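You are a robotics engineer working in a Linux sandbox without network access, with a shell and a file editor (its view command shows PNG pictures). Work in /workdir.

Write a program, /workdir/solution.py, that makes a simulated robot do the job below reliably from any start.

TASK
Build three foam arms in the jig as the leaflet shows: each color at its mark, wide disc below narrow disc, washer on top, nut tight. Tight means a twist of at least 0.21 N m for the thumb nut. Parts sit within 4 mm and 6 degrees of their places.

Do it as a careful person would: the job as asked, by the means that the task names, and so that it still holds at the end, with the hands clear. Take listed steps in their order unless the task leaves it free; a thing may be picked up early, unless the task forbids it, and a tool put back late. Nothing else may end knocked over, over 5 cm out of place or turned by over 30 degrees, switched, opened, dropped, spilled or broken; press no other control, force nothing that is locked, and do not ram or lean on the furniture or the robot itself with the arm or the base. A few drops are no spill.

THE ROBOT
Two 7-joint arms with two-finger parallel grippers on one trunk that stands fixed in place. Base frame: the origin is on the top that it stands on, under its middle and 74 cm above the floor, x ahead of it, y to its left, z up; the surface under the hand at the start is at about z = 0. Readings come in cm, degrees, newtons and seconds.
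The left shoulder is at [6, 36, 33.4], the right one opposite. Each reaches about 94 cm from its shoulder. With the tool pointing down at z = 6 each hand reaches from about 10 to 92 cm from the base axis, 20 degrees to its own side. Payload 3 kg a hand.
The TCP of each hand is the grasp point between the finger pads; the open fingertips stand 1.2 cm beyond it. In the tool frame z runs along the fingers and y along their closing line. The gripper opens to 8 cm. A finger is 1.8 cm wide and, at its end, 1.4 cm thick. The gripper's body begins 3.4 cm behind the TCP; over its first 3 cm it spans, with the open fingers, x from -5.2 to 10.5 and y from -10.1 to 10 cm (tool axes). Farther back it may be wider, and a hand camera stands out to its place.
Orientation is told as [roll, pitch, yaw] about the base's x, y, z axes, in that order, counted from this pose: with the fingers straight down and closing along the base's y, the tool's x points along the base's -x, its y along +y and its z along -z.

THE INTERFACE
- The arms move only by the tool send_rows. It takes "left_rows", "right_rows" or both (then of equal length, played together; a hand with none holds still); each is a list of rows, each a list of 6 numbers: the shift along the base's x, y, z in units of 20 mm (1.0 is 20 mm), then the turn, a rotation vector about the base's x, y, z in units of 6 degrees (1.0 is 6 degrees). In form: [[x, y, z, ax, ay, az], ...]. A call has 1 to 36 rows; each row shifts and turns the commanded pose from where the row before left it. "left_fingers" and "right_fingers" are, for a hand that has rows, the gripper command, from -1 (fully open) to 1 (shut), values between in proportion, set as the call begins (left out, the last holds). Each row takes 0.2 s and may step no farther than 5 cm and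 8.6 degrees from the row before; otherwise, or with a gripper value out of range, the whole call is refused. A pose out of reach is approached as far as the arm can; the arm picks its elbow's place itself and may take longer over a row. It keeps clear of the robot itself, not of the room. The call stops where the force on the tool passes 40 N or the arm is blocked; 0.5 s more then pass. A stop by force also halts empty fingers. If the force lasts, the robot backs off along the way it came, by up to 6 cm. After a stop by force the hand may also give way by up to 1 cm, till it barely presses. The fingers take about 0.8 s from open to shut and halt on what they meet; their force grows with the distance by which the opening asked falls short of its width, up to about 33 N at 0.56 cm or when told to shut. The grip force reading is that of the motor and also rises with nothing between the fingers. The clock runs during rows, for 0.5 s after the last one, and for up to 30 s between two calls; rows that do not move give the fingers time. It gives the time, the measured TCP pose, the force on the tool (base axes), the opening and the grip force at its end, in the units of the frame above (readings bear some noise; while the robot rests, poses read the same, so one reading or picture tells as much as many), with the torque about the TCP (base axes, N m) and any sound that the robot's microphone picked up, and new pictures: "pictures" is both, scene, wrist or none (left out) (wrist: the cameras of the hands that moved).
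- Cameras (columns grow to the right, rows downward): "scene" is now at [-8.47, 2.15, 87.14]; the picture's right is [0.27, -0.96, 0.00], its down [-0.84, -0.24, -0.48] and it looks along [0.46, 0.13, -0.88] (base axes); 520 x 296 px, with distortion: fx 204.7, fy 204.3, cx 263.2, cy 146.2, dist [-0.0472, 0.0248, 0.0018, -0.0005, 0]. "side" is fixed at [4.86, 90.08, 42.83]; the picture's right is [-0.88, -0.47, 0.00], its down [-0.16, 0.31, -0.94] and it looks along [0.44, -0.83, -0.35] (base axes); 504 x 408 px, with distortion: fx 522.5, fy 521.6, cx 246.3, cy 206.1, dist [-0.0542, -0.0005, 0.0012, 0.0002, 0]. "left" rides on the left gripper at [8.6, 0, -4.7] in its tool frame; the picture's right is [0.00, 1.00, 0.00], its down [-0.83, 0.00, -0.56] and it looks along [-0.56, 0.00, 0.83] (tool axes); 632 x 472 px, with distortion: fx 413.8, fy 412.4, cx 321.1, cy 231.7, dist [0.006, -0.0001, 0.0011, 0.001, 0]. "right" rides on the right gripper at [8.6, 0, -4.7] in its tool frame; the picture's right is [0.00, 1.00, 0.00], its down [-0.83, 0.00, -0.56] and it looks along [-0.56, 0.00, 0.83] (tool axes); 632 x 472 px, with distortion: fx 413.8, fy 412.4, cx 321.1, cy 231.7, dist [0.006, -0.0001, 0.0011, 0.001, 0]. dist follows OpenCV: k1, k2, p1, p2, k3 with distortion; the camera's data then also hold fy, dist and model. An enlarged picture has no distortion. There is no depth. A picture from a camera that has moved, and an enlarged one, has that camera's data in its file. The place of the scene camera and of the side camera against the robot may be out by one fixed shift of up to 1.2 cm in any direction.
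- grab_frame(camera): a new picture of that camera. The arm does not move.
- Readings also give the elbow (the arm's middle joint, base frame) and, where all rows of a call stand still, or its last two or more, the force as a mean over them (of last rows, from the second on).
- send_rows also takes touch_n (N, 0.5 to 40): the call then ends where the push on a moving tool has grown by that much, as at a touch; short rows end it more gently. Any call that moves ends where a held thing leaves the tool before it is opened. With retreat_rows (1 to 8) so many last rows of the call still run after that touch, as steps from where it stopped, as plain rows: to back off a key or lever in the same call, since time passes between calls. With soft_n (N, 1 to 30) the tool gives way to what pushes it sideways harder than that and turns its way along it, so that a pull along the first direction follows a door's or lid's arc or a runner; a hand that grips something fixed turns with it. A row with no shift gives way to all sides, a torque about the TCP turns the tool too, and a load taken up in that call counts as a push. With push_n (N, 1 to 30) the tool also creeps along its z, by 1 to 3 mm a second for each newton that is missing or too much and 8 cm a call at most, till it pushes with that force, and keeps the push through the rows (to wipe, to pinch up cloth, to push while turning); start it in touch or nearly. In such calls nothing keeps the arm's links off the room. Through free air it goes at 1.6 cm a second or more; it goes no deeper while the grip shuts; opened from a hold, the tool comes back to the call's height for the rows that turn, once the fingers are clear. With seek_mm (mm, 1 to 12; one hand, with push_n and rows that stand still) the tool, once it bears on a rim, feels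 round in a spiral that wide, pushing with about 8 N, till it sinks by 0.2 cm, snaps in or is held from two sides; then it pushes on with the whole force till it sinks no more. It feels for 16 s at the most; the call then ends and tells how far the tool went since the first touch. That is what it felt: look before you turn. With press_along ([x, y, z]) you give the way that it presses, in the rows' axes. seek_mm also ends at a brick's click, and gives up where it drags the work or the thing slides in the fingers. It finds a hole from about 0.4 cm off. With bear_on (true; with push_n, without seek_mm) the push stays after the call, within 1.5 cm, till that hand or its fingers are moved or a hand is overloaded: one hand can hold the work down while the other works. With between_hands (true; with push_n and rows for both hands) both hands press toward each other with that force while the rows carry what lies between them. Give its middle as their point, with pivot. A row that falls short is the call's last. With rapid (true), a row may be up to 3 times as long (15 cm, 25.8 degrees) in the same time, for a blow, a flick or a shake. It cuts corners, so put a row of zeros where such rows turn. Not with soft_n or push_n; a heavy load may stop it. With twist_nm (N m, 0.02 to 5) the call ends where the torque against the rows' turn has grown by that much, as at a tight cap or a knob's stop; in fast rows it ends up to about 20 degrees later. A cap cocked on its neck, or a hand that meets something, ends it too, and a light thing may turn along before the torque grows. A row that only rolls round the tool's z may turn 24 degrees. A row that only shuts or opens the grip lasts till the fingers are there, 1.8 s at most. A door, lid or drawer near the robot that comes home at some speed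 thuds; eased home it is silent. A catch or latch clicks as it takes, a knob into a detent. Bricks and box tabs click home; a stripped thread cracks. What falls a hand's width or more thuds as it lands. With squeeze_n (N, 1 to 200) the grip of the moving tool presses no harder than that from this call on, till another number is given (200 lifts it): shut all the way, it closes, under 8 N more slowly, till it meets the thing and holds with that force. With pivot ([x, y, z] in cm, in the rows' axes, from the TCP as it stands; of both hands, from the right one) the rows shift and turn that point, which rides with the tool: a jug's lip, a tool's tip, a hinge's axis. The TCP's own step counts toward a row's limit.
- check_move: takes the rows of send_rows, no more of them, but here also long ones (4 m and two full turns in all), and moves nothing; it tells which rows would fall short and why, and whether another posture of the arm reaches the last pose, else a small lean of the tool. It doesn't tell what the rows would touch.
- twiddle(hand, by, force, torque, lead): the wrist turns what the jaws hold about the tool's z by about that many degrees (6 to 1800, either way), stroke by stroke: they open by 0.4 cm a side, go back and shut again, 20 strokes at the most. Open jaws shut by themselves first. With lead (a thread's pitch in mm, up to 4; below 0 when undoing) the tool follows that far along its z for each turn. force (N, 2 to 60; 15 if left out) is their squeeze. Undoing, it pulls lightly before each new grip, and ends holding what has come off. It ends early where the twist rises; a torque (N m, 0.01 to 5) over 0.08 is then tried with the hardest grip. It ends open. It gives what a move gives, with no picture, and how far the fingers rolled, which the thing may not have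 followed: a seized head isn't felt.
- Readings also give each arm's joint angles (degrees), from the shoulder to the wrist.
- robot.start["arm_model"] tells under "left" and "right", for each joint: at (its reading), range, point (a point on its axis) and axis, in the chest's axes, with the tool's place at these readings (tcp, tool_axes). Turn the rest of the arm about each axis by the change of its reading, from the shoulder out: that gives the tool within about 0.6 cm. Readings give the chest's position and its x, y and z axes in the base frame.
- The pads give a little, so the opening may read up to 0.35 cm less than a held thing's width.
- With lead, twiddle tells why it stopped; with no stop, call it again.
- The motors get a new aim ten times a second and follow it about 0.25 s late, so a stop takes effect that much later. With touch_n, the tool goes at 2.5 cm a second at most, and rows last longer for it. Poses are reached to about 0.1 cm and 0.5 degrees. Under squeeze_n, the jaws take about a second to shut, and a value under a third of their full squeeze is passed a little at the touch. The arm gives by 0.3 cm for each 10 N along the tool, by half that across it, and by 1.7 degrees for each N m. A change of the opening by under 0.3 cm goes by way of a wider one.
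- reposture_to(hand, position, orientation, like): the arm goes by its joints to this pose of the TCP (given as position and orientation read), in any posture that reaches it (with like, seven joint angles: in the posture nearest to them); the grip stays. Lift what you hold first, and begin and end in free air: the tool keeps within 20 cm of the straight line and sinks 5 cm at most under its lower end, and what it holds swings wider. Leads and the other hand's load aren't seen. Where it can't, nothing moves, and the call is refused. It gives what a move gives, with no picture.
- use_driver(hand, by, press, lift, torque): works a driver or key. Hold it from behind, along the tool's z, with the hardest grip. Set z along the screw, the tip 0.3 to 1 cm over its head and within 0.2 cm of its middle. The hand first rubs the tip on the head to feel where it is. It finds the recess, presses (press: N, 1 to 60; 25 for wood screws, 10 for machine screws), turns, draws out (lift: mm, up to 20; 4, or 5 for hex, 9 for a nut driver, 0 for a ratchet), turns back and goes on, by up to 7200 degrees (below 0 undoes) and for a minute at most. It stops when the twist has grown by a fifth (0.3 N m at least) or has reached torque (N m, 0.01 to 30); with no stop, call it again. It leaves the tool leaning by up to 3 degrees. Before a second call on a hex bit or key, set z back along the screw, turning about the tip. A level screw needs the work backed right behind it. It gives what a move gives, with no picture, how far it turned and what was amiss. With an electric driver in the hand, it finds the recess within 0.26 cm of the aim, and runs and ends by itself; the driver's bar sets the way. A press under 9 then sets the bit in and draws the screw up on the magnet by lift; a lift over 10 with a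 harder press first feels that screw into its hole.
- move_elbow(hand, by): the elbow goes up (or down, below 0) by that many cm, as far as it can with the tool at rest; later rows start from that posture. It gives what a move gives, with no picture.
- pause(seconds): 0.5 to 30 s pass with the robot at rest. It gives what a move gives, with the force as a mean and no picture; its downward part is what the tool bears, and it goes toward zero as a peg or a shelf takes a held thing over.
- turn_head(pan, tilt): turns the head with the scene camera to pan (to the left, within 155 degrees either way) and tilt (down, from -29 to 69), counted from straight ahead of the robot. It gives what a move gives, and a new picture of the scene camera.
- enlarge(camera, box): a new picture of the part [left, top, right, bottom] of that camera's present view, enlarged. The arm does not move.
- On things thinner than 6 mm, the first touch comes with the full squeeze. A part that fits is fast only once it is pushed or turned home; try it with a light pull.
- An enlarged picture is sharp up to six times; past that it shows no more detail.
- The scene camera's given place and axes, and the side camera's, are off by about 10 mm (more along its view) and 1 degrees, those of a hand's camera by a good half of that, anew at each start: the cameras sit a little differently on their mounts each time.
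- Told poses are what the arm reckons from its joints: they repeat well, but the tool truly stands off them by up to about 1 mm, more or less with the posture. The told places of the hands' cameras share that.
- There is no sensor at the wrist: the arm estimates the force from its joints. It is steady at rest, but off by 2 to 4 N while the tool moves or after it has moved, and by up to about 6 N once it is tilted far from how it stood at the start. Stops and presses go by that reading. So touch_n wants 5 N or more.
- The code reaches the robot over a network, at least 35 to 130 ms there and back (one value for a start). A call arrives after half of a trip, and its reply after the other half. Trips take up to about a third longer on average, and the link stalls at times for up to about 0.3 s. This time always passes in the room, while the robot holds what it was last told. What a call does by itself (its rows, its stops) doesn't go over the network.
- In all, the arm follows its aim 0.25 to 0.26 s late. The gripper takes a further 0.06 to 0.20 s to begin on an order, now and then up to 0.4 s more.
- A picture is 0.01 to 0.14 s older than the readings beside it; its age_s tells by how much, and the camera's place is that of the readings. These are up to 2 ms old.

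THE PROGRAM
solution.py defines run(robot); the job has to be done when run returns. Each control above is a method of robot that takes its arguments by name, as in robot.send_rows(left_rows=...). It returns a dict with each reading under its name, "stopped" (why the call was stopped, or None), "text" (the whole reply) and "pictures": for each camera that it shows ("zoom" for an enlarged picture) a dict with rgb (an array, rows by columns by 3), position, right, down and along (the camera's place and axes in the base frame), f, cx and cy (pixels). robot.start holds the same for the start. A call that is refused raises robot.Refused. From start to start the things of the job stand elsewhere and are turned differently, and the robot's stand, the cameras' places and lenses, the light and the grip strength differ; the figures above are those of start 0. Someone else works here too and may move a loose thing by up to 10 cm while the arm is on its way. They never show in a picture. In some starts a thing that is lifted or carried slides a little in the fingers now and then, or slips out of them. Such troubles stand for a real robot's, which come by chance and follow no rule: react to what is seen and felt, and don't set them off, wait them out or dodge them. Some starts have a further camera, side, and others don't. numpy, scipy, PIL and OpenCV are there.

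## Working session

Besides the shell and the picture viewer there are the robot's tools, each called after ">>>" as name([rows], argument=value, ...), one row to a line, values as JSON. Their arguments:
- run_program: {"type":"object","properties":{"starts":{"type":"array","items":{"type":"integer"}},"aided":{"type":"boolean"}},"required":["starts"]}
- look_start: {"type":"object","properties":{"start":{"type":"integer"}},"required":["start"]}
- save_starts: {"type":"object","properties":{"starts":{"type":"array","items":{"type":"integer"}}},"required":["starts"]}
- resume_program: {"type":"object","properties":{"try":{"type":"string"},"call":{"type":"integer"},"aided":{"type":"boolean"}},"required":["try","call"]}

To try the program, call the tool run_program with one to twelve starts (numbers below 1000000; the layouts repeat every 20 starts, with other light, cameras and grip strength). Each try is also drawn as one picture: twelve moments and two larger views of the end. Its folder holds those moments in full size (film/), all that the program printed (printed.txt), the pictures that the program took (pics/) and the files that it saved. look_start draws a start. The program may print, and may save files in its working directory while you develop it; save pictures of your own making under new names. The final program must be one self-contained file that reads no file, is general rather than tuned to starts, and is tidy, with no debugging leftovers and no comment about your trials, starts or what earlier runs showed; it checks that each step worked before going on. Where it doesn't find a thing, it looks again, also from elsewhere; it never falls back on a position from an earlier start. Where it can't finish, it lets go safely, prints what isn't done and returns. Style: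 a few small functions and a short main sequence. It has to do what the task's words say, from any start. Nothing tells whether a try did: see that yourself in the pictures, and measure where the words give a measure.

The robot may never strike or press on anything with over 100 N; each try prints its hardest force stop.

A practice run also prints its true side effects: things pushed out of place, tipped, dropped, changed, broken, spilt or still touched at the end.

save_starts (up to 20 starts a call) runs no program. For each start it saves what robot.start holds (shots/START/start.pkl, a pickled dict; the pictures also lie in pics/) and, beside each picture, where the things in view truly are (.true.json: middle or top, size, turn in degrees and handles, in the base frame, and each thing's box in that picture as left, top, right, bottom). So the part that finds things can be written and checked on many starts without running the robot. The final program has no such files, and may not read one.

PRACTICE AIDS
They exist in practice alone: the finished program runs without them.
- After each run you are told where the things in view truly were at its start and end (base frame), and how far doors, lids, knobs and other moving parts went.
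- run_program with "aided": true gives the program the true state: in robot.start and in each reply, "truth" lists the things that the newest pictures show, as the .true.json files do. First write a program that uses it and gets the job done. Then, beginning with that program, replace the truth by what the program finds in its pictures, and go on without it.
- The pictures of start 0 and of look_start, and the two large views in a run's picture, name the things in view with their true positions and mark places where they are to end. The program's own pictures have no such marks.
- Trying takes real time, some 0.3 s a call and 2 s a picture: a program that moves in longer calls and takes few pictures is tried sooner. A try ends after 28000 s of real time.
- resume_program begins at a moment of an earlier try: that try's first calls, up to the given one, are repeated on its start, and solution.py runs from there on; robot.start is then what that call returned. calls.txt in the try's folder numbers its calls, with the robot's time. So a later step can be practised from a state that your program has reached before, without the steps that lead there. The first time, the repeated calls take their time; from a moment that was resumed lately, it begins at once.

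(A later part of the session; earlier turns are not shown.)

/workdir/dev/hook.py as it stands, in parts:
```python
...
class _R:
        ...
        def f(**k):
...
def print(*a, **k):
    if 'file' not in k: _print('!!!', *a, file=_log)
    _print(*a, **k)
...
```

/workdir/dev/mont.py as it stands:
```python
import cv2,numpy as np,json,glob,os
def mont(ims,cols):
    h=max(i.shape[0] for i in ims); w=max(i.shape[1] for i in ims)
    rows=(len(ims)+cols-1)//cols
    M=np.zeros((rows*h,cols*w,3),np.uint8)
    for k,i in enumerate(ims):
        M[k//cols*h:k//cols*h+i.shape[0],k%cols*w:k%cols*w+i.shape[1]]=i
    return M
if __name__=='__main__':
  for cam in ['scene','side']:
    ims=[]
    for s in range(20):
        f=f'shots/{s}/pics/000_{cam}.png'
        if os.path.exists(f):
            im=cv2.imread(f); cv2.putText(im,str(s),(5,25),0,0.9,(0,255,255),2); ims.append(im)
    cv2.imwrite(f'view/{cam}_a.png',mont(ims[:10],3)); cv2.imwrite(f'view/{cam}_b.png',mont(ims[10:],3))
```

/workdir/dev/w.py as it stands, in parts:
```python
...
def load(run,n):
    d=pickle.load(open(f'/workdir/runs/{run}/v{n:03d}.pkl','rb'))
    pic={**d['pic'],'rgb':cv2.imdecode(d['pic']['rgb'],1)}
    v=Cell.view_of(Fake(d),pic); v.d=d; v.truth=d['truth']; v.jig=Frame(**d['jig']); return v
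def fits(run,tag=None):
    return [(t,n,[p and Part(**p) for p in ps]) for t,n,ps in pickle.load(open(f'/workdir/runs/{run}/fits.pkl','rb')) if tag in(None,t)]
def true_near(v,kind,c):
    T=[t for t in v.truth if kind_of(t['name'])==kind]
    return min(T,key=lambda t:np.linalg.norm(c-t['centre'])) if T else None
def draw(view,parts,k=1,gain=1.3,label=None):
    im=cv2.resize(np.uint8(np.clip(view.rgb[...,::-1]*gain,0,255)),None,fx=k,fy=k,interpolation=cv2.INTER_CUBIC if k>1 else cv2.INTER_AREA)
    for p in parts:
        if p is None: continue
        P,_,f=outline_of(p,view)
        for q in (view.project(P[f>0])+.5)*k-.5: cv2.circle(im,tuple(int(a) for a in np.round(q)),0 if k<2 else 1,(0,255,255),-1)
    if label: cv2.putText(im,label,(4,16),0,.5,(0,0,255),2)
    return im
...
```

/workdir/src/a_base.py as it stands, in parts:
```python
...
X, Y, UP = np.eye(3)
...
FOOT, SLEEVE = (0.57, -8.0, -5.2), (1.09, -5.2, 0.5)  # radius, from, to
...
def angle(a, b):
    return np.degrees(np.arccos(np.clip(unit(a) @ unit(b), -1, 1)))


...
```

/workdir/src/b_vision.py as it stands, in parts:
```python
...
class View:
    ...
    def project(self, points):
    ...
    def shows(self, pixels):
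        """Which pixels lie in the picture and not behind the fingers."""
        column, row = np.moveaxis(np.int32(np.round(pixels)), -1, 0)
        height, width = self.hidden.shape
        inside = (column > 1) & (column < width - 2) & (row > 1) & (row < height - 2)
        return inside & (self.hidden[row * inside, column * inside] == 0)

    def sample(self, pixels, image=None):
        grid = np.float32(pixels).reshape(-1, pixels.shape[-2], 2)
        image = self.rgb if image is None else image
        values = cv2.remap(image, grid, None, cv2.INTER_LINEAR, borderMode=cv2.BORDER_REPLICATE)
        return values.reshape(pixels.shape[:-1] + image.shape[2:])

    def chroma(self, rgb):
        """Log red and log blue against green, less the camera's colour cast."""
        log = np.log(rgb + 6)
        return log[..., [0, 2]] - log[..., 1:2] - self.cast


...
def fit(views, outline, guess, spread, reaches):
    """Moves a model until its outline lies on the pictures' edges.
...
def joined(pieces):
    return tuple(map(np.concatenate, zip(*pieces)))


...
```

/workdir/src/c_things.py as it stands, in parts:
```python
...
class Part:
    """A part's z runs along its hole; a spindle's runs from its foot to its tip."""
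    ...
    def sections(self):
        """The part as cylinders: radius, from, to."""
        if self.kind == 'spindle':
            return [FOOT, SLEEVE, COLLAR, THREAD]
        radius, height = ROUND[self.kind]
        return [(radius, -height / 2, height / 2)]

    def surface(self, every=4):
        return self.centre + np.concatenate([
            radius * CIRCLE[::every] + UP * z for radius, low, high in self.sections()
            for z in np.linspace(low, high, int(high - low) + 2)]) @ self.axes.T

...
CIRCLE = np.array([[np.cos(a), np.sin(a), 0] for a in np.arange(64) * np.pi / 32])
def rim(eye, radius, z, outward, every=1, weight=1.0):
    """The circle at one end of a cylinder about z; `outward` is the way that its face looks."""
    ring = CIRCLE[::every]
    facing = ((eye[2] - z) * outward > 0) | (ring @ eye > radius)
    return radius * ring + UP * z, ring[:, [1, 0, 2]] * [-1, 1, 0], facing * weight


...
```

View /workdir/view/n1.png

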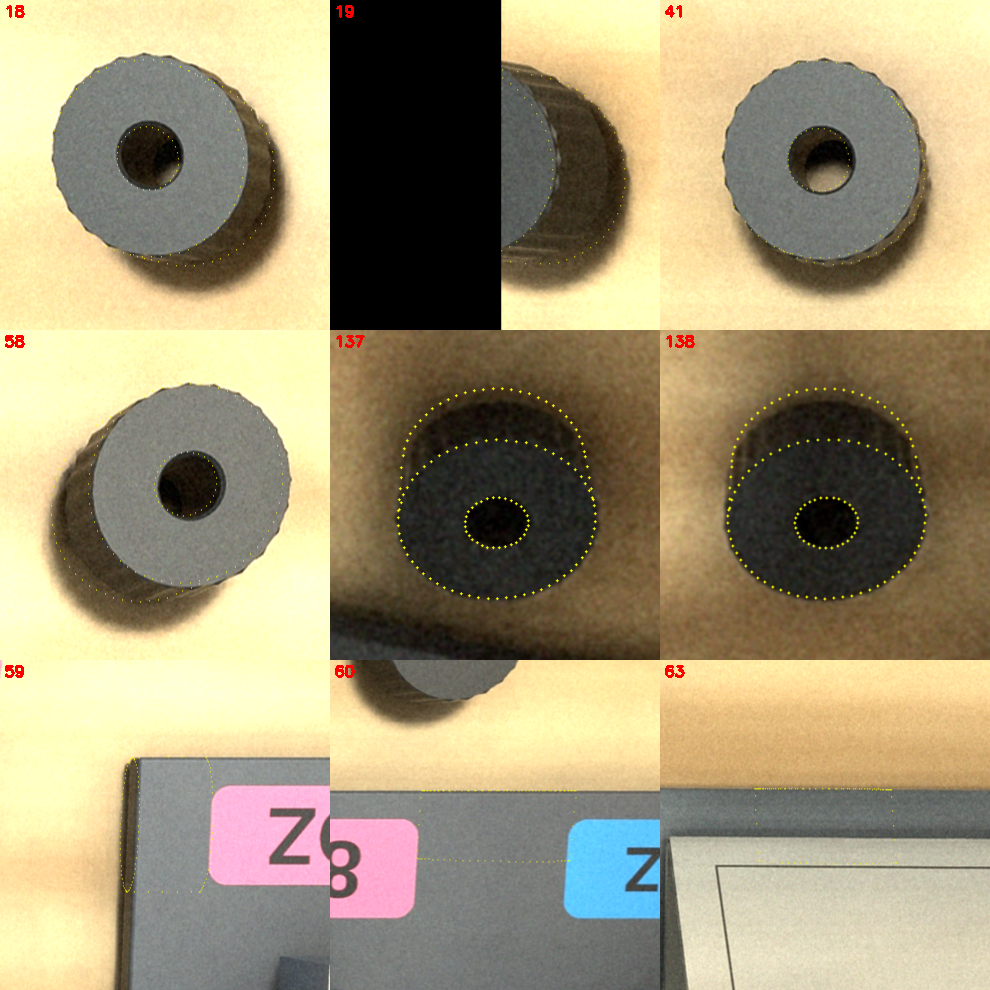

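```bash
cd /workdir && grep calibrate runs/015_start*/log.txt | cut -c1-150; sed -n '/===== green spindle/,$p' runs/015_start10/log.txt | grep -v "identify\|    #" | cut -c1-220 | head -24; echo; sed -n '/===== green spindle/,$p' runs/015_start17/log.txt | grep -v identify | cut -c1-220 | sed -n '17,26p'; grep -n "spindle" runs/015_start10/log.txt | grep identify | cut -c1-200 | head -20
```

```text
runs/015_start0/log.txt:  16.7 calibrate right [35.98  9.97  0.02] -0.48 mount [-0.03 -0.66  0.04  0.05  0.12 -0.16] cast [-0.01 -0.01] {'green': 9.0,
runs/015_start0/log.txt:  31.4 calibrate left [36.06 10.    0.03] -0.00 mount [-0.39 -0.08 -0.82 -0.5  -0.42 -0.03] cast [ 0.   -0.06] {'green': 9.0, 
runs/015_start10/log.txt:  14.4 calibrate right [31.01  0.1   0.03] 0.28 mount [-0.27  0.02  0.83 -0.13 -0.76 -0.34] cast [0.   0.02] {'green': 9.0, '
runs/015_start10/log.txt:  28.4 calibrate left [31.01  0.06  0.02] 0.17 mount [ 0.07  0.02  0.09 -0.43  0.51  0.1 ] cast [0.01 0.02] {'green': 9.0, 'b
runs/015_start17/log.txt:  15.6 calibrate right [36.   14.98  0.03] 0.19 mount [-0.3  -0.05 -0.34  0.08  0.71 -0.01] cast [ 0.01 -0.02] {'green': 9.0,
runs/015_start17/log.txt:  31.8 calibrate left [35.96 14.94  0.04] -0.11 mount [-0.23 -0.27  0.76  0.17  0.93  0.27] cast [-0.03  0.02] {'green': 9.0,
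runs/015_start8/log.txt:  14.4 calibrate right [36.02  5.04  0.03] 0.48 mount [-0.08  0.39  0.1  -0.52 -0.18  0.3 ] cast [ 0.04 -0.04] {'green': 9.0, 
runs/015_start8/log.txt:  29.0 calibrate left [36.07  4.99 -0.  ] 0.24 mount [ 0.45 -0.26 -1.2  -0.41  0.44 -0.37] cast [ 0.01 -0.02] {'green': 9.0, '
  53.4 ===== green spindle call 87
  66.1 refit v72 spindle [32.   25.08  3.73] tilt 89.9 sh 0.85 ERR [0.   0.08 0.13] truetilt 90 moved [ 0.03 -0.05  0.03] cpu 0.0
!!! At 66 s: the spindle is no longer where it was.
  68.4 ===== green spindle call 92
  71.2 refit v73 spindle [25.52 25.04  3.71] tilt 89.9 sh 0.82 ERR [0.02 0.04 0.11] truetilt 90 moved [ 0.07 -0.04  0.15] cpu 0.0
!!! At 71 s: the spindle is no longer where it was.
  73.6 ===== green spindle call 97
  98.5 refit v92 spindle [32.   25.08  3.74] tilt 89.8 sh 0.85 ERR [-0.    0.08  0.14] truetilt 90 moved [-0.01 -0.01  0.26] cpu 0.0
!!! At 98 s: the spindle is no longer where it was.
 100.9 ===== green spindle call 125
 104.5 refit v93 spindle [25.5  25.07  3.7 ] tilt 90.0 sh 0.80 ERR [-0.    0.07  0.1 ] truetilt 90 moved [ 0.02 -0.01  0.15] cpu 0.0
 111.8 measure_held v94 spindle [25.48 25.12 23.62] tilt 89.0 sh 0.73 ERR [-0.02  0.02  0.12] truetilt 90 intool [0.65 0.01 0.26] [ 0.98  0.   -0.2 ] cpu 0.3
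 117.2 measure_held v95 spindle [31.    9.11 29.63] tilt 1.0 sh 0.76 ERR [0.   0.01 0.13] truetilt 2 intool [ 0.74 -0.01  0.32] [ 0.98 -0.   -0.18] cpu 0.3
 119.2 measure_held v96 spindle [30.99  9.28 14.98] tilt 1.1 sh 0.92 ERR [-0.01  0.08  0.18] truetilt 1 intool [ 0.84 -0.    0.38] [ 0.98  0.   -0.2 ] cpu 0.0
 141.6 sight_stack v97 spindle [31.04  9.22 10.03] tilt 0.0 sh 0.66 ERR [0.04 0.22 0.03] truetilt 0 off [0.07 0.12 0.  ] cpu 0.0
 142.9 ===== blue spindle call 149
 175.4 refit v141 spindle [32.02 25.04  3.69] tilt 89.8 sh 0.80 ERR [0.02 0.04 0.09] truetilt 90 moved [ 0.04 -0.09  0.  ] cpu 0.0
 182.7 measure_held v142 spindle [31.98 25.02 23.61] tilt 88.9 sh 0.83 ERR [-0.02  0.02  0.11] truetilt 90 intool [ 0.66 -0.01  0.31] [ 0.98 -0.01 -0.19] cpu 0.0
 187.8 measure_held v143 spindle [31.03  0.23 29.69] tilt 0.1 sh 0.89 ERR [0.03 0.13 0.19] truetilt 2 intool [ 0.8  -0.01  0.42] [ 0.98 -0.01 -0.2 ] cpu 0.0
 189.3 measure_held v144 spindle [31.05  0.1  14.89] tilt 0.5 sh 0.94 ERR [0.05 0.1  0.19] truetilt 1 intool [ 0.81 -0.    0.41] [ 0.98 -0.01 -0.2 ] cpu 0.0
!!! At 201 s: the hand was held up: None.
 203.8 ===== blue spindle call 220
 226.3 !! posture differs [ 63.   3.  -0. 113.  26.  79.  55.]
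 263.7 refit v258 spindle [19.02 25.05  3.7 ] tilt 90.0 sh 0.90 ERR [0.02 0.05 0.1 ] truetilt 90 moved [ 0.04 -0.08  0.1 ] cpu 0.0

  83.7    #96 send_r l 1 {} [36.01, 24.41, 12.0] q [-13  19   2 149  62  84  10] F [0.0, -1.3, -2.7] Mz -0.2 w 2.07
  85.5    #97 send_r l 6 {'push_n': 14} [36.04, 24.34, 10.26] q [-13  23   2 148  62  83   9] F [-1.2, -1.4, -3.6] Mz -0.05 w 2.07
  87.4    #98 send_r l 6 {'push_n': 14} [36.08, 24.35, 9.43] q [-13  25   2 147  62  82   8] F [-2.6, 1.1, 14.8] Mz -0.08 w 2.05
  89.4    #99 send_r l 1 {'squeeze_n': 200, 'left_fingers': 0.05} [36.07, 24.35, 9.44] q [-13  25   2 147  62  82   8] F [0.1, 0.6, -2.4] Mz -0.1 w 3.76
  91.2    #100 send_r l 2 {} [37.34, 29.04, 10.02] q [-16  25  -2 144  56  86   9] F [-0.1, 0.1, -4.4] Mz -0.18 w 3.76
!!! At 91 s: the hand was held up: None.
  92.5    #101 send_r l 3 {} [37.34, 29.01, 23.97] q [-17   0  -3 150  54  96  24] F [0.0, 0.0, -5.1] Mz -0.13 w 3.76
  93.7    #102 send_r l 1 {'squeeze_n': 200, 'left_fingers': -1.0} [37.35, 29.01, 23.93] q [-17   0  -3 150  54  96  24] F [-0.1, -0.3, -4.3] Mz -0.15 w 7.94
  93.7 ===== green spindle call 102
  97.6    #103 repost l 0 {} [32.82, 39.53, 24.03] q [ -5 -30   4 160  -9  70  91] F [1.5, -1.0, 0.7] Mz -0.05 w 7.94
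17:  30.9 identify v10 spindle [31.93 27.6   2.4 ] -> spindle [31.97 25.13  3.7 ] tilt 89.6 sh 0.93 ERR [-0.03  0.13  0.1 ] truetilt 90 cpu 0.3
18:  30.9 identify v11 spindle [25.13 27.6   2.4 ] -> spindle [25.44 25.08  3.56] tilt 89.1 sh 0.90 ERR [-0.06  0.08 -0.04] truetilt 90 cpu 0.3
19:  30.9 identify v12 spindle [37.13 11.    2.4 ] -> None cpu 0.3
20:  30.9 identify v13 spindle [39.53 19.6   2.4 ] -> None cpu 0.3
21:  30.9 identify v14 spindle [17.93 28.4   2.4 ] -> None cpu 0.3
41:  38.8 identify v34 spindle [31.97 30.64  2.4 ] -> spindle [31.96 25.24  3.51] tilt 89.5 sh 0.93 ERR [-0.04  0.24 -0.09] truetilt 90 cpu 0.3
42:  38.8 identify v35 spindle [25.17 30.04  2.4 ] -> spindle [25.43 25.02  3.85] tilt 89.9 sh 0.94 ERR [-0.07  0.02  0.25] truetilt 90 cpu 0.3
43:  38.8 identify v36 spindle [18.37 29.44  2.4 ] -> spindle [18.92 25.11  3.67] tilt 89.8 sh 0.93 ERR [-0.08  0.11  0.07] truetilt 90 cpu 0.3
44:  38.8 identify v37 spindle [37.37 11.04  2.4 ] -> None cpu 0.3
45:  38.8 identify v38 spindle [39.37 19.44  2.4 ] -> None cpu 0.3
46:  38.8 identify v39 spindle [37.77 19.44  2.4 ] -> None cpu 0.3
72:  53.4 identify v64 spindle [11.79 -0.28  2.4 ] -> None cpu 0.3
99:  80.8 identify v75 spindle [32.01 27.46  2.4 ] -> spindle [32.01 25.09  3.48] tilt 89.0 sh 0.90 ERR [ 0.01  0.09 -0.12] truetilt 90 cpu 0.3
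100:  80.8 identify v76 spindle [25.21 27.46  2.4 ] -> spindle [25.48 25.08  3.55] tilt 89.2 sh 0.89 ERR [-0.02  0.08 -0.05] truetilt 90 cpu 0.3
101:  80.8 identify v77 spindle [37.21 11.06  2.4 ] -> None cpu 0.3
102:  80.8 identify v78 spindle [39.41 19.46  2.4 ] -> None cpu 0.3
103:  80.8 identify v79 spindle [18.01 28.46  2.4 ] -> None cpu 0.3
157: 146.4 identify v105 spindle [31.82 28.51  2.4 ] -> spindle [31.87 25.21  3.64] tilt 89.7 sh 0.90 ERR [-0.13  0.21  0.04] truetilt 90 cpu 0.3
158: 146.4 identify v106 spindle [18.22 27.31  2.4 ] -> spindle [18.88 24.97  3.88] tilt 89.9 sh 0.94 ERR [-0.12 -0.03  0.28] truetilt 90 cpu 0.3
159: 146.4 identify v107 spindle [37.82 11.51  2.4 ] -> None cpu 0.3
```

```bash
cd /workdir && cat > /tmp/n2.py <<'E'
import sys; sys.path.insert(0,'/workdir/dev')
from w import *
ims=[]
for run in ('015_start0','015_start8','015_start10','015_start17'):
  k=0
  for tag,n,ps in fits(run):
    p=ps[0]
    if p is None or p.kind!='nut' or tag not in('identify','refit'): continue
    v=load(run,n); t=true_near(v,'nut',p.centre); c=np.array(t['centre'])
    if np.linalg.norm(c-p.centre)>1.3 or not v.shows(v.project(Part('nut',c,np.eye(3)).surface())).all(): continue
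    def outline(x,view):
        o=c+[x[0],x[1],0]; eye=view.eye-o
        P,T,W=joined([rim(eye,x[2],.7,1),rim(eye,x[3],.7,1,2),rim(eye,x[2],x[4],-1,1,.6)])
        return P+o,T,W
    x,sh=fit([v],outline,[0,0,1.4,.46,-.6],[.3,.3,.1,.1,.2],(.3,.2,.15,.08,.05,.05))
    k+=1
    if k<5 or tag=='refit': print(run,tag,n,x,np.round(sh,2),'slant %.0f'%angle(v.eye-c,UP))
for run in ('015_start0','015_start8','015_start10','015_start17'):
  for tag,n,ps in fits(run,'refit'):
    part=ps[0]
    if 'disc' in part.kind: continue
    view=load(run,n)
    radius, low, high = SLEEVE if part.kind == 'spindle' else part.sections()[0]
    middle = part.centre + part.axis * (low + high) / 2
    inner, outer = (view.sample(view.project(middle + CIRCLE * size)) for size in (0.6 * radius, radius + 1.2))
    print(run,n,part.kind,np.median(view.chroma(inner),0),np.median(inner),np.median(outer))
    if run=='015_start10' and len(ims)<2: ims.append(draw(view,[part]))
v=load('015_start0',68); ims.append(draw(v,[f for f in fits('015_start0') if f[1]==68][0][2]))
v=load('015_start0',125); ims.append(draw(v,[f for f in fits('015_start0') if f[1]==125][0][2]))
cv2.imwrite('/workdir/view/n1.png',mont(ims,2))
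E
python3 /tmp/n2.py
```

```text
015_start0 identify 18 [ 0.02  0.04  1.4   0.48 -0.63] [0.92] slant 20
015_start0 identify 39 [ 0.09  0.08  1.4   0.49 -0.59] [0.92] slant 18
015_start0 identify 40 [ 0.07  0.04  1.4   0.48 -0.54] [0.92] slant 18
015_start0 identify 41 [ 0.07  0.05  1.4   0.48 -0.53] [0.98] slant 10
015_start0 refit 137 [ 0.05  0.01  1.42  0.44 -0.62] [0.94] slant 35
015_start0 refit 138 [ 0.06 -0.01  1.42  0.43 -0.55] [0.88] slant 34
015_start0 refit 139 [-0.12 -0.05  1.42  0.44 -0.46] [0.92] slant 36
015_start0 refit 146 [-0.03 -0.03  1.43  0.44 -0.5 ] [0.87] slant 37
015_start0 refit 147 [-0.12 -0.06  1.41  0.45 -0.46] [0.94] slant 37
015_start0 refit 148 [-0.04 -0.05  1.42  0.45 -0.48] [0.94] slant 37
015_start0 refit 154 [-0.05 -0.02  1.42  0.44 -0.46] [0.9] slant 38
015_start8 identify 21 [ 0.2   0.01  1.39  0.48 -0.67] [0.91] slant 35
015_start8 identify 22 [ 0.17  0.01  1.4   0.48 -0.64] [0.9] slant 28
015_start8 identify 45 [ 0.11 -0.01  1.4   0.48 -0.45] [0.98] slant 14
015_start8 identify 46 [ 0.07  0.01  1.4   0.48 -0.54] [0.97] slant 9
015_start10 identify 20 [ 0.02  0.1   1.4   0.48 -0.68] [0.91] slant 32
015_start10 identify 21 [-0.    0.09  1.4   0.48 -0.62] [0.91] slant 27
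015_start10 identify 46 [ 0.03  0.09  1.4   0.48 -0.44] [0.99] slant 14
015_start10 identify 47 [-0.03  0.12  1.4   0.49 -0.41] [0.98] slant 15
015_start17 identify 19 [-0.08 -0.03  1.4   0.48 -0.63] [0.87] slant 35
015_start17 identify 20 [-0.07 -0.02  1.4   0.48 -0.72] [0.91] slant 25
015_start17 identify 43 [-0.05  0.03  1.4   0.49 -0.64] [0.92] slant 20
015_start17 identify 44 [-0.09 -0.    1.4   0.49 -0.49] [0.94] slant 15
015_start0 65 spindle [ 0.07 -0.11] 64.43555 43.373047
015_start0 70 spindle [ 0.07 -0.12] 63.44922 42.570312
015_start0 75 spindle [ 0.06 -0.1 ] 69.08154 60.48535
015_start0 122 washer [ 0.04 -0.07] 80.57422 46.77539
015_start0 127 washer [ 0.02 -0.06] 76.20459 49.583984
015_start0 132 washer [ 0.01 -0.07] 65.33984 44.148438
015_start0 137 nut [-0.02 -0.03] 16.72461 38.57422
015_start0 138 nut [ 0.02 -0.02] 16.545898 49.11328
015_start0 139 nut [-0.02  0.01] 35.85742 80.81543
015_start0 146 nut [-0.03  0.02] 33.5625 70.72656
015_start0 147 nut [-0.02 -0.  ] 36.697754 83.81836
015_start0 148 nut [-0.02  0.01] 32.581055 68.22168
015_start0 154 nut [-0.03  0.01] 34.16992 60.939453
015_start8 71 spindle [ 0.05 -0.08] 69.711426 65.52881
015_start8 75 spindle [ 0.04 -0.08] 75.34766 73.36035
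015_start8 103 spindle [ 0.05 -0.1 ] 58.01709 52.314453
015_start10 72 spindle [ 0.04 -0.09] 64.367676 65.609375
015_start10 73 spindle [ 0.05 -0.08] 61.333008 61.899902
015_start10 92 spindle [ 0.04 -0.08] 67.98535 71.203125
015_start10 93 spindle [ 0.04 -0.09] 63.973633 63.234375
015_start10 141 spindle [ 0.04 -0.08] 61.79004 58.051758
015_start10 258 spindle [ 0.05 -0.09] 58.41211 58.69922
015_start10 335 spindle [ 0.04 -0.08] 61.42383 63.060547
015_start10 412 spindle [ 0.04 -0.08] 70.0 71.9541
015_start10 487 spindle [ 0.03 -0.08] 62.456055 65.038574
015_start10 705 spindle [ 0.05 -0.09] 62.23242 68.87012
015_start10 892 spindle [ 0.04 -0.08] 64.00781 63.30664
015_start17 66 spindle [ 0.05 -0.09] 66.36133 38.328125
015_start17 70 spindle [ 0.05 -0.09] 66.18115 28.749023
015_start17 73 spindle [ 0.05 -0.09] 67.671875 53.039062
015_start17 102 spindle [ 0.04 -0.08] 71.90625 63.924805
015_start17 127 spindle [ 0.04 -0.08] 77.03906 62.04248
```

```bash
cd /workdir && wc -l src/*.py dev/*.py && cat src/a_base.py src/b_vision.py
```

```text
    70 src/a_base.py
   151 src/b_vision.py
   344 src/c_things.py
   156 src/d_arm.py
   253 src/e_cell.py
   518 src/f_task.py
    35 dev/base.py
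    34 dev/c1.py
    10 dev/data.py
    22 dev/e1.py
    28 dev/e2.py
    31 dev/e3.py
    34 dev/e4.py
    24 dev/e5.py
    21 dev/e6.py
    44 dev/e7.py
    25 dev/e8.py
    18 dev/e9.py
    17 dev/ex.py
    74 dev/hook.py
    19 dev/k2.py
    42 dev/kin.py
   111 dev/mock.py
    16 dev/mont.py
    18 dev/t1.py
    14 dev/t10.py
    19 dev/t2.py
    23 dev/t3.py
    12 dev/t4.py
    25 dev/t5.py
    21 dev/t6.py
    24 dev/t7.py
    15 dev/t8.py
    13 dev/t9.py
    33 dev/v.py
    34 dev/w.py
  2348 total
"""Builds three foam arms in the jig: spindles, wide discs, narrow discs, washers, nuts.

Lengths are in cm and angles in degrees. A pose is a position and a matrix of axes.
"""
import contextlib
import copy
import itertools
from dataclasses import dataclass

import cv2
import numpy as np
from scipy.ndimage import gaussian_filter1d, maximum_filter
from scipy.sparse.csgraph import dijkstra
from scipy.spatial.transform import Rotation

X, Y, UP = np.eye(3)
TOOL_DOWN = np.diag([-1.0, 1.0, -1.0])

# The kit. Heights count from the table; a spindle's stations count from its middle.
BOARD_TOP, PLATE_TOP, SOCKET_TOP, TIP_TOP = 1.2, 2.0, 4.4, 18.0
SOCKET_PITCH, LABEL_X, LEAFLET_LEAN = 9.0, -3.92, 31.0
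FOOT, SLEEVE = (0.57, -8.0, -5.2), (1.09, -5.2, 0.5)  # radius, from, to
COLLAR, THREAD = (1.59, 0.5, 0.9), (0.37, 0.9, 7.7)
THREAD_LEAD = 0.125
ROUND = {  # kind: radius, height
    'wide green disc': (2.9, 2.5), 'narrow green disc': (2.4, 2.5),
    'wide blue disc': (2.6, 2.5), 'narrow blue disc': (2.1, 2.5),
    'wide pink disc': (2.3, 2.5), 'narrow pink disc': (1.8, 2.5),
    'washer': (1.6, 0.8), 'nut': (1.38, 1.4),
}
STEPS = {  # the leaflet's steps in order, with the height of each seated part's middle
    'spindle': 10.0, 'wide {} disc': 12.15, 'narrow {} disc': 14.65, 'washer': 16.3, 'nut': 17.4,
}
COLOURS = ('green', 'blue', 'pink')
CHROMA = {'green': (-0.72, -0.59), 'blue': (-0.72, 0.34), 'pink': (0.66, 0.24), 'grey': (0.0, 0.0)}


class Setback(Exception):
    """A step did not work and may be tried again."""


# ---------------------------------------------------------------- geometry

def unit(v):
    return v / np.maximum(np.linalg.norm(v, axis=-1, keepdims=True), 1e-9)


def turn(vector):
    """The matrix of a rotation vector."""
    return Rotation.from_rotvec(vector, degrees=True).as_matrix()


def turn_of(matrix):
    """The rotation vector of a matrix."""
    return Rotation.from_matrix(matrix).as_rotvec(degrees=True)


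def angle(a, b):
    return np.degrees(np.arccos(np.clip(unit(a) @ unit(b), -1, 1)))


def swing(a, b):
    """The least rotation that takes direction a to direction b."""
    return turn(unit(np.cross(a, b)) * angle(a, b))


def pointing_down(yaw, pitch=0.0):
    """Tool axes; a positive pitch raises the camera's side of the hand."""
    return turn(UP * yaw) @ turn(Y * pitch) @ TOOL_DOWN


# ---------------------------------------------------------------- pictures and edge fits

class View:
    """A picture with its camera. `mount` corrects the told camera pose, in camera axes."""

    def __init__(self, picture, mount, cast):
        self.rgb = np.float32(picture['rgb'])
        self.told = (np.array(picture['position'], float),
                     np.array([picture['right'], picture['down'], picture['along']], float).T)
        self.focal = np.array([picture['f'], picture.get('fy', picture['f'])])
        self.middle = np.array([picture['cx'], picture['cy']])
        self.dist = picture.get('dist', np.zeros(5))
        self.cast = cast
        self.hidden = np.zeros(self.rgb.shape[:2], np.uint8)
        self.set_mount(mount)

    def set_mount(self, mount):
        place, axes = self.told
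        self.eye, self.axes = place + axes @ mount[:3], axes @ turn(mount[3:6])

    def project(self, points):
        local = (points - self.eye) @ self.axes
        flat = np.clip(local[..., :2] / np.maximum(local[..., 2:], 0.1), -3, 3)
        x, y = flat[..., 0], flat[..., 1]
        k1, k2, p1, p2 = self.dist[:4]
        r2 = np.minimum(x * x + y * y, 1.5)
        gain = 1 + r2 * (k1 + r2 * k2) + 2 * (p1 * y + p2 * x)
        return np.stack([x * gain + p2 * r2, y * gain + p1 * r2], -1) * self.focal + self.middle

    def on_level(self, point, z):
        """The point on the same line of sight at another height."""
        return self.eye + (point - self.eye) * (z - self.eye[2]) / (point[2] - self.eye[2])

    def hide(self, points):
        cv2.fillConvexPoly(self.hidden, cv2.convexHull(np.int32(self.project(points))), 1)

    def scale(self, point):
        """Pixels per cm at a point."""
        return self.focal[0] / max((point - self.eye) @ self.axes[:, 2], 1.0)

    def shows(self, pixels):
        """Which pixels lie in the picture and not behind the fingers."""
        column, row = np.moveaxis(np.int32(np.round(pixels)), -1, 0)
        height, width = self.hidden.shape
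        inside = (column > 1) & (column < width - 2) & (row > 1) & (row < height - 2)
        return inside & (self.hidden[row * inside, column * inside] == 0)

    def sample(self, pixels, image=None):
        grid = np.float32(pixels).reshape(-1, pixels.shape[-2], 2)
        image = self.rgb if image is None else image
        values = cv2.remap(image, grid, None, cv2.INTER_LINEAR, borderMode=cv2.BORDER_REPLICATE)
        return values.reshape(pixels.shape[:-1] + image.shape[2:])

    def chroma(self, rgb):
        """Log red and log blue against green, less the camera's colour cast."""
        log = np.log(rgb + 6)
        return log[..., [0, 2]] - log[..., 1:2] - self.cast


CONTRAST = np.float32([[0.33, 0.34, 0.33], [0.9, -0.9, 0], [0, -0.9, 0.9]]).T


def edge_profiles(view, pixels, normals, reach):
    """Edge strength at steps of half a pixel across an outline."""
    steps = np.arange(-np.ceil(reach) - 3, np.ceil(reach) + 3.1, 0.5)
    tangents = normals[:, ::-1] * [1, -1]
    across = pixels[:, None] + steps[:, None] * normals[:, None]
    rgb = np.mean([view.sample(across + side * tangents[:, None]) for side in (-1.5, 0, 1.5)], 0)
    slope = gaussian_filter1d(rgb @ CONTRAST, 2.0, axis=1, order=1, mode='nearest')
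    return steps, 2 * np.linalg.norm(slope, axis=2) / (rgb.mean((1, 2))[:, None] + 15)


def find_edges(view, points, tangents, reach):
    """For outline points: the pixel of the edge next to each, its normal and its strength."""
    pixels = view.project(points)
    normals = unit(view.project(points + 0.01 * tangents) - pixels)[:, ::-1] * [1, -1]
    reach = max(reach * view.scale(points.mean(0)), 1.5)
    steps, strength = edge_profiles(view, pixels, normals, reach)
    before, here, after = strength[:, :-2], strength[:, 1:-1], strength[:, 2:]
    steps = steps[1:-1]
    peaks = (here >= before) & (here > after) & (np.abs(steps) <= reach)
    merit = peaks * np.sqrt(here) * np.exp(-0.7 * (steps / reach) ** 2)
    best = np.arange(len(points)), merit.argmax(1)
    bend = np.minimum(before[best] - 2 * here[best] + after[best], -1e-9)
    offset = steps[best[1]] + np.clip(0.25 * (before[best] - after[best]) / bend, -0.25, 0.25)
    found = pixels + offset[:, None] * normals
    return found, normals, here[best] * peaks[best] * view.shows(found)


def fit(views, outline, guess, spread, reaches):
    """Moves a model until its outline lies on the pictures' edges.

    outline(values, view) gives points, tangents and how well each can be seen. `spread`
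    is how far each value may be from the guess, `reaches` how far each pass seeks edges.
    Returns the values and, for each view, the share of the outline that lies on an edge.
    """
    guess, spread = np.array(guess, float), np.array(spread, float)
    values, nudges = guess.copy(), np.diag(spread * 1e-3)
    for reach in reaches:
        slopes, misses, weights, slacks, shares = [], [], [], [], []
        for view in views:
            points, tangents, plain = outline(values, view)
            pixels = view.project(points)
            use = (plain > 0) & view.shows(pixels)
            if use.sum() < 8:
                shares.append(0.0)
                continue
            found, normals, strength = find_edges(view, points[use], tangents[use], reach)
            scale = view.scale(points[use].mean(0))
            moved = [view.project(outline(values + nudge, view)[0][use]) for nudge in nudges]
            slopes.append(((moved - pixels[use]) * normals).sum(2).T * 1e3)
            misses.append(((found - pixels[use]) * normals).sum(1))
            weights.append(np.clip(strength / 0.04, 0, 1) ** 2 * plain[use])
            slacks.append(np.full(use.sum(), max(0.3 * reach * scale, 0.6)))
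            shares.append(weights[-1] @ (abs(misses[-1]) < 0.7 + 0.025 * scale) / plain[use].sum())
        if not slopes:
            break
        slope, miss, weight, slack = map(np.concatenate, (slopes, misses, weights, slacks))
        step = np.zeros(len(values))
        for _ in range(6):
            trust = weight / (1 + ((miss - slope @ step) / slack) ** 2) ** 2 / (2 * slack) ** 2
            step = np.linalg.solve(slope.T * trust @ slope + np.eye(len(values)),
                                   slope.T * trust @ miss + (guess - values) / spread)
        values = values + step * spread
    return values, shares


def segment(start, end, count):
    """Points and tangents along a straight edge, short of its ends."""
    start, end = np.array(start, float), np.array(end, float)
    points = start + np.linspace(0.1, 0.9, count)[:, None] * (end - start)
    return points, np.tile(unit(end - start), (count, 1))


def rectangle(x, y, z, half_x, half_y, count):
    corners = [(x + a * half_x, y + b * half_y, z) for a, b in ((1, 1), (-1, 1), (-1, -1), (1, -1))]
    return [segment(corners[i - 1], corners[i], count) for i in range(4)]


def joined(pieces):
    return tuple(map(np.concatenate, zip(*pieces)))


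def ground_plan(view, middle, half_x, half_y, step, yaw=0.0):
    """Grid points on a level plane, and the picture's colour at each."""
    along_x, along_y = np.meshgrid(np.arange(-half_x, half_x + 1e-6, step),
                                   np.arange(-half_y, half_y + 1e-6, step), indexing='ij')
    points = middle + np.dstack([along_x, along_y, 0 * along_x]) @ turn(UP * yaw).T
    return points, view.sample(view.project(points))
```

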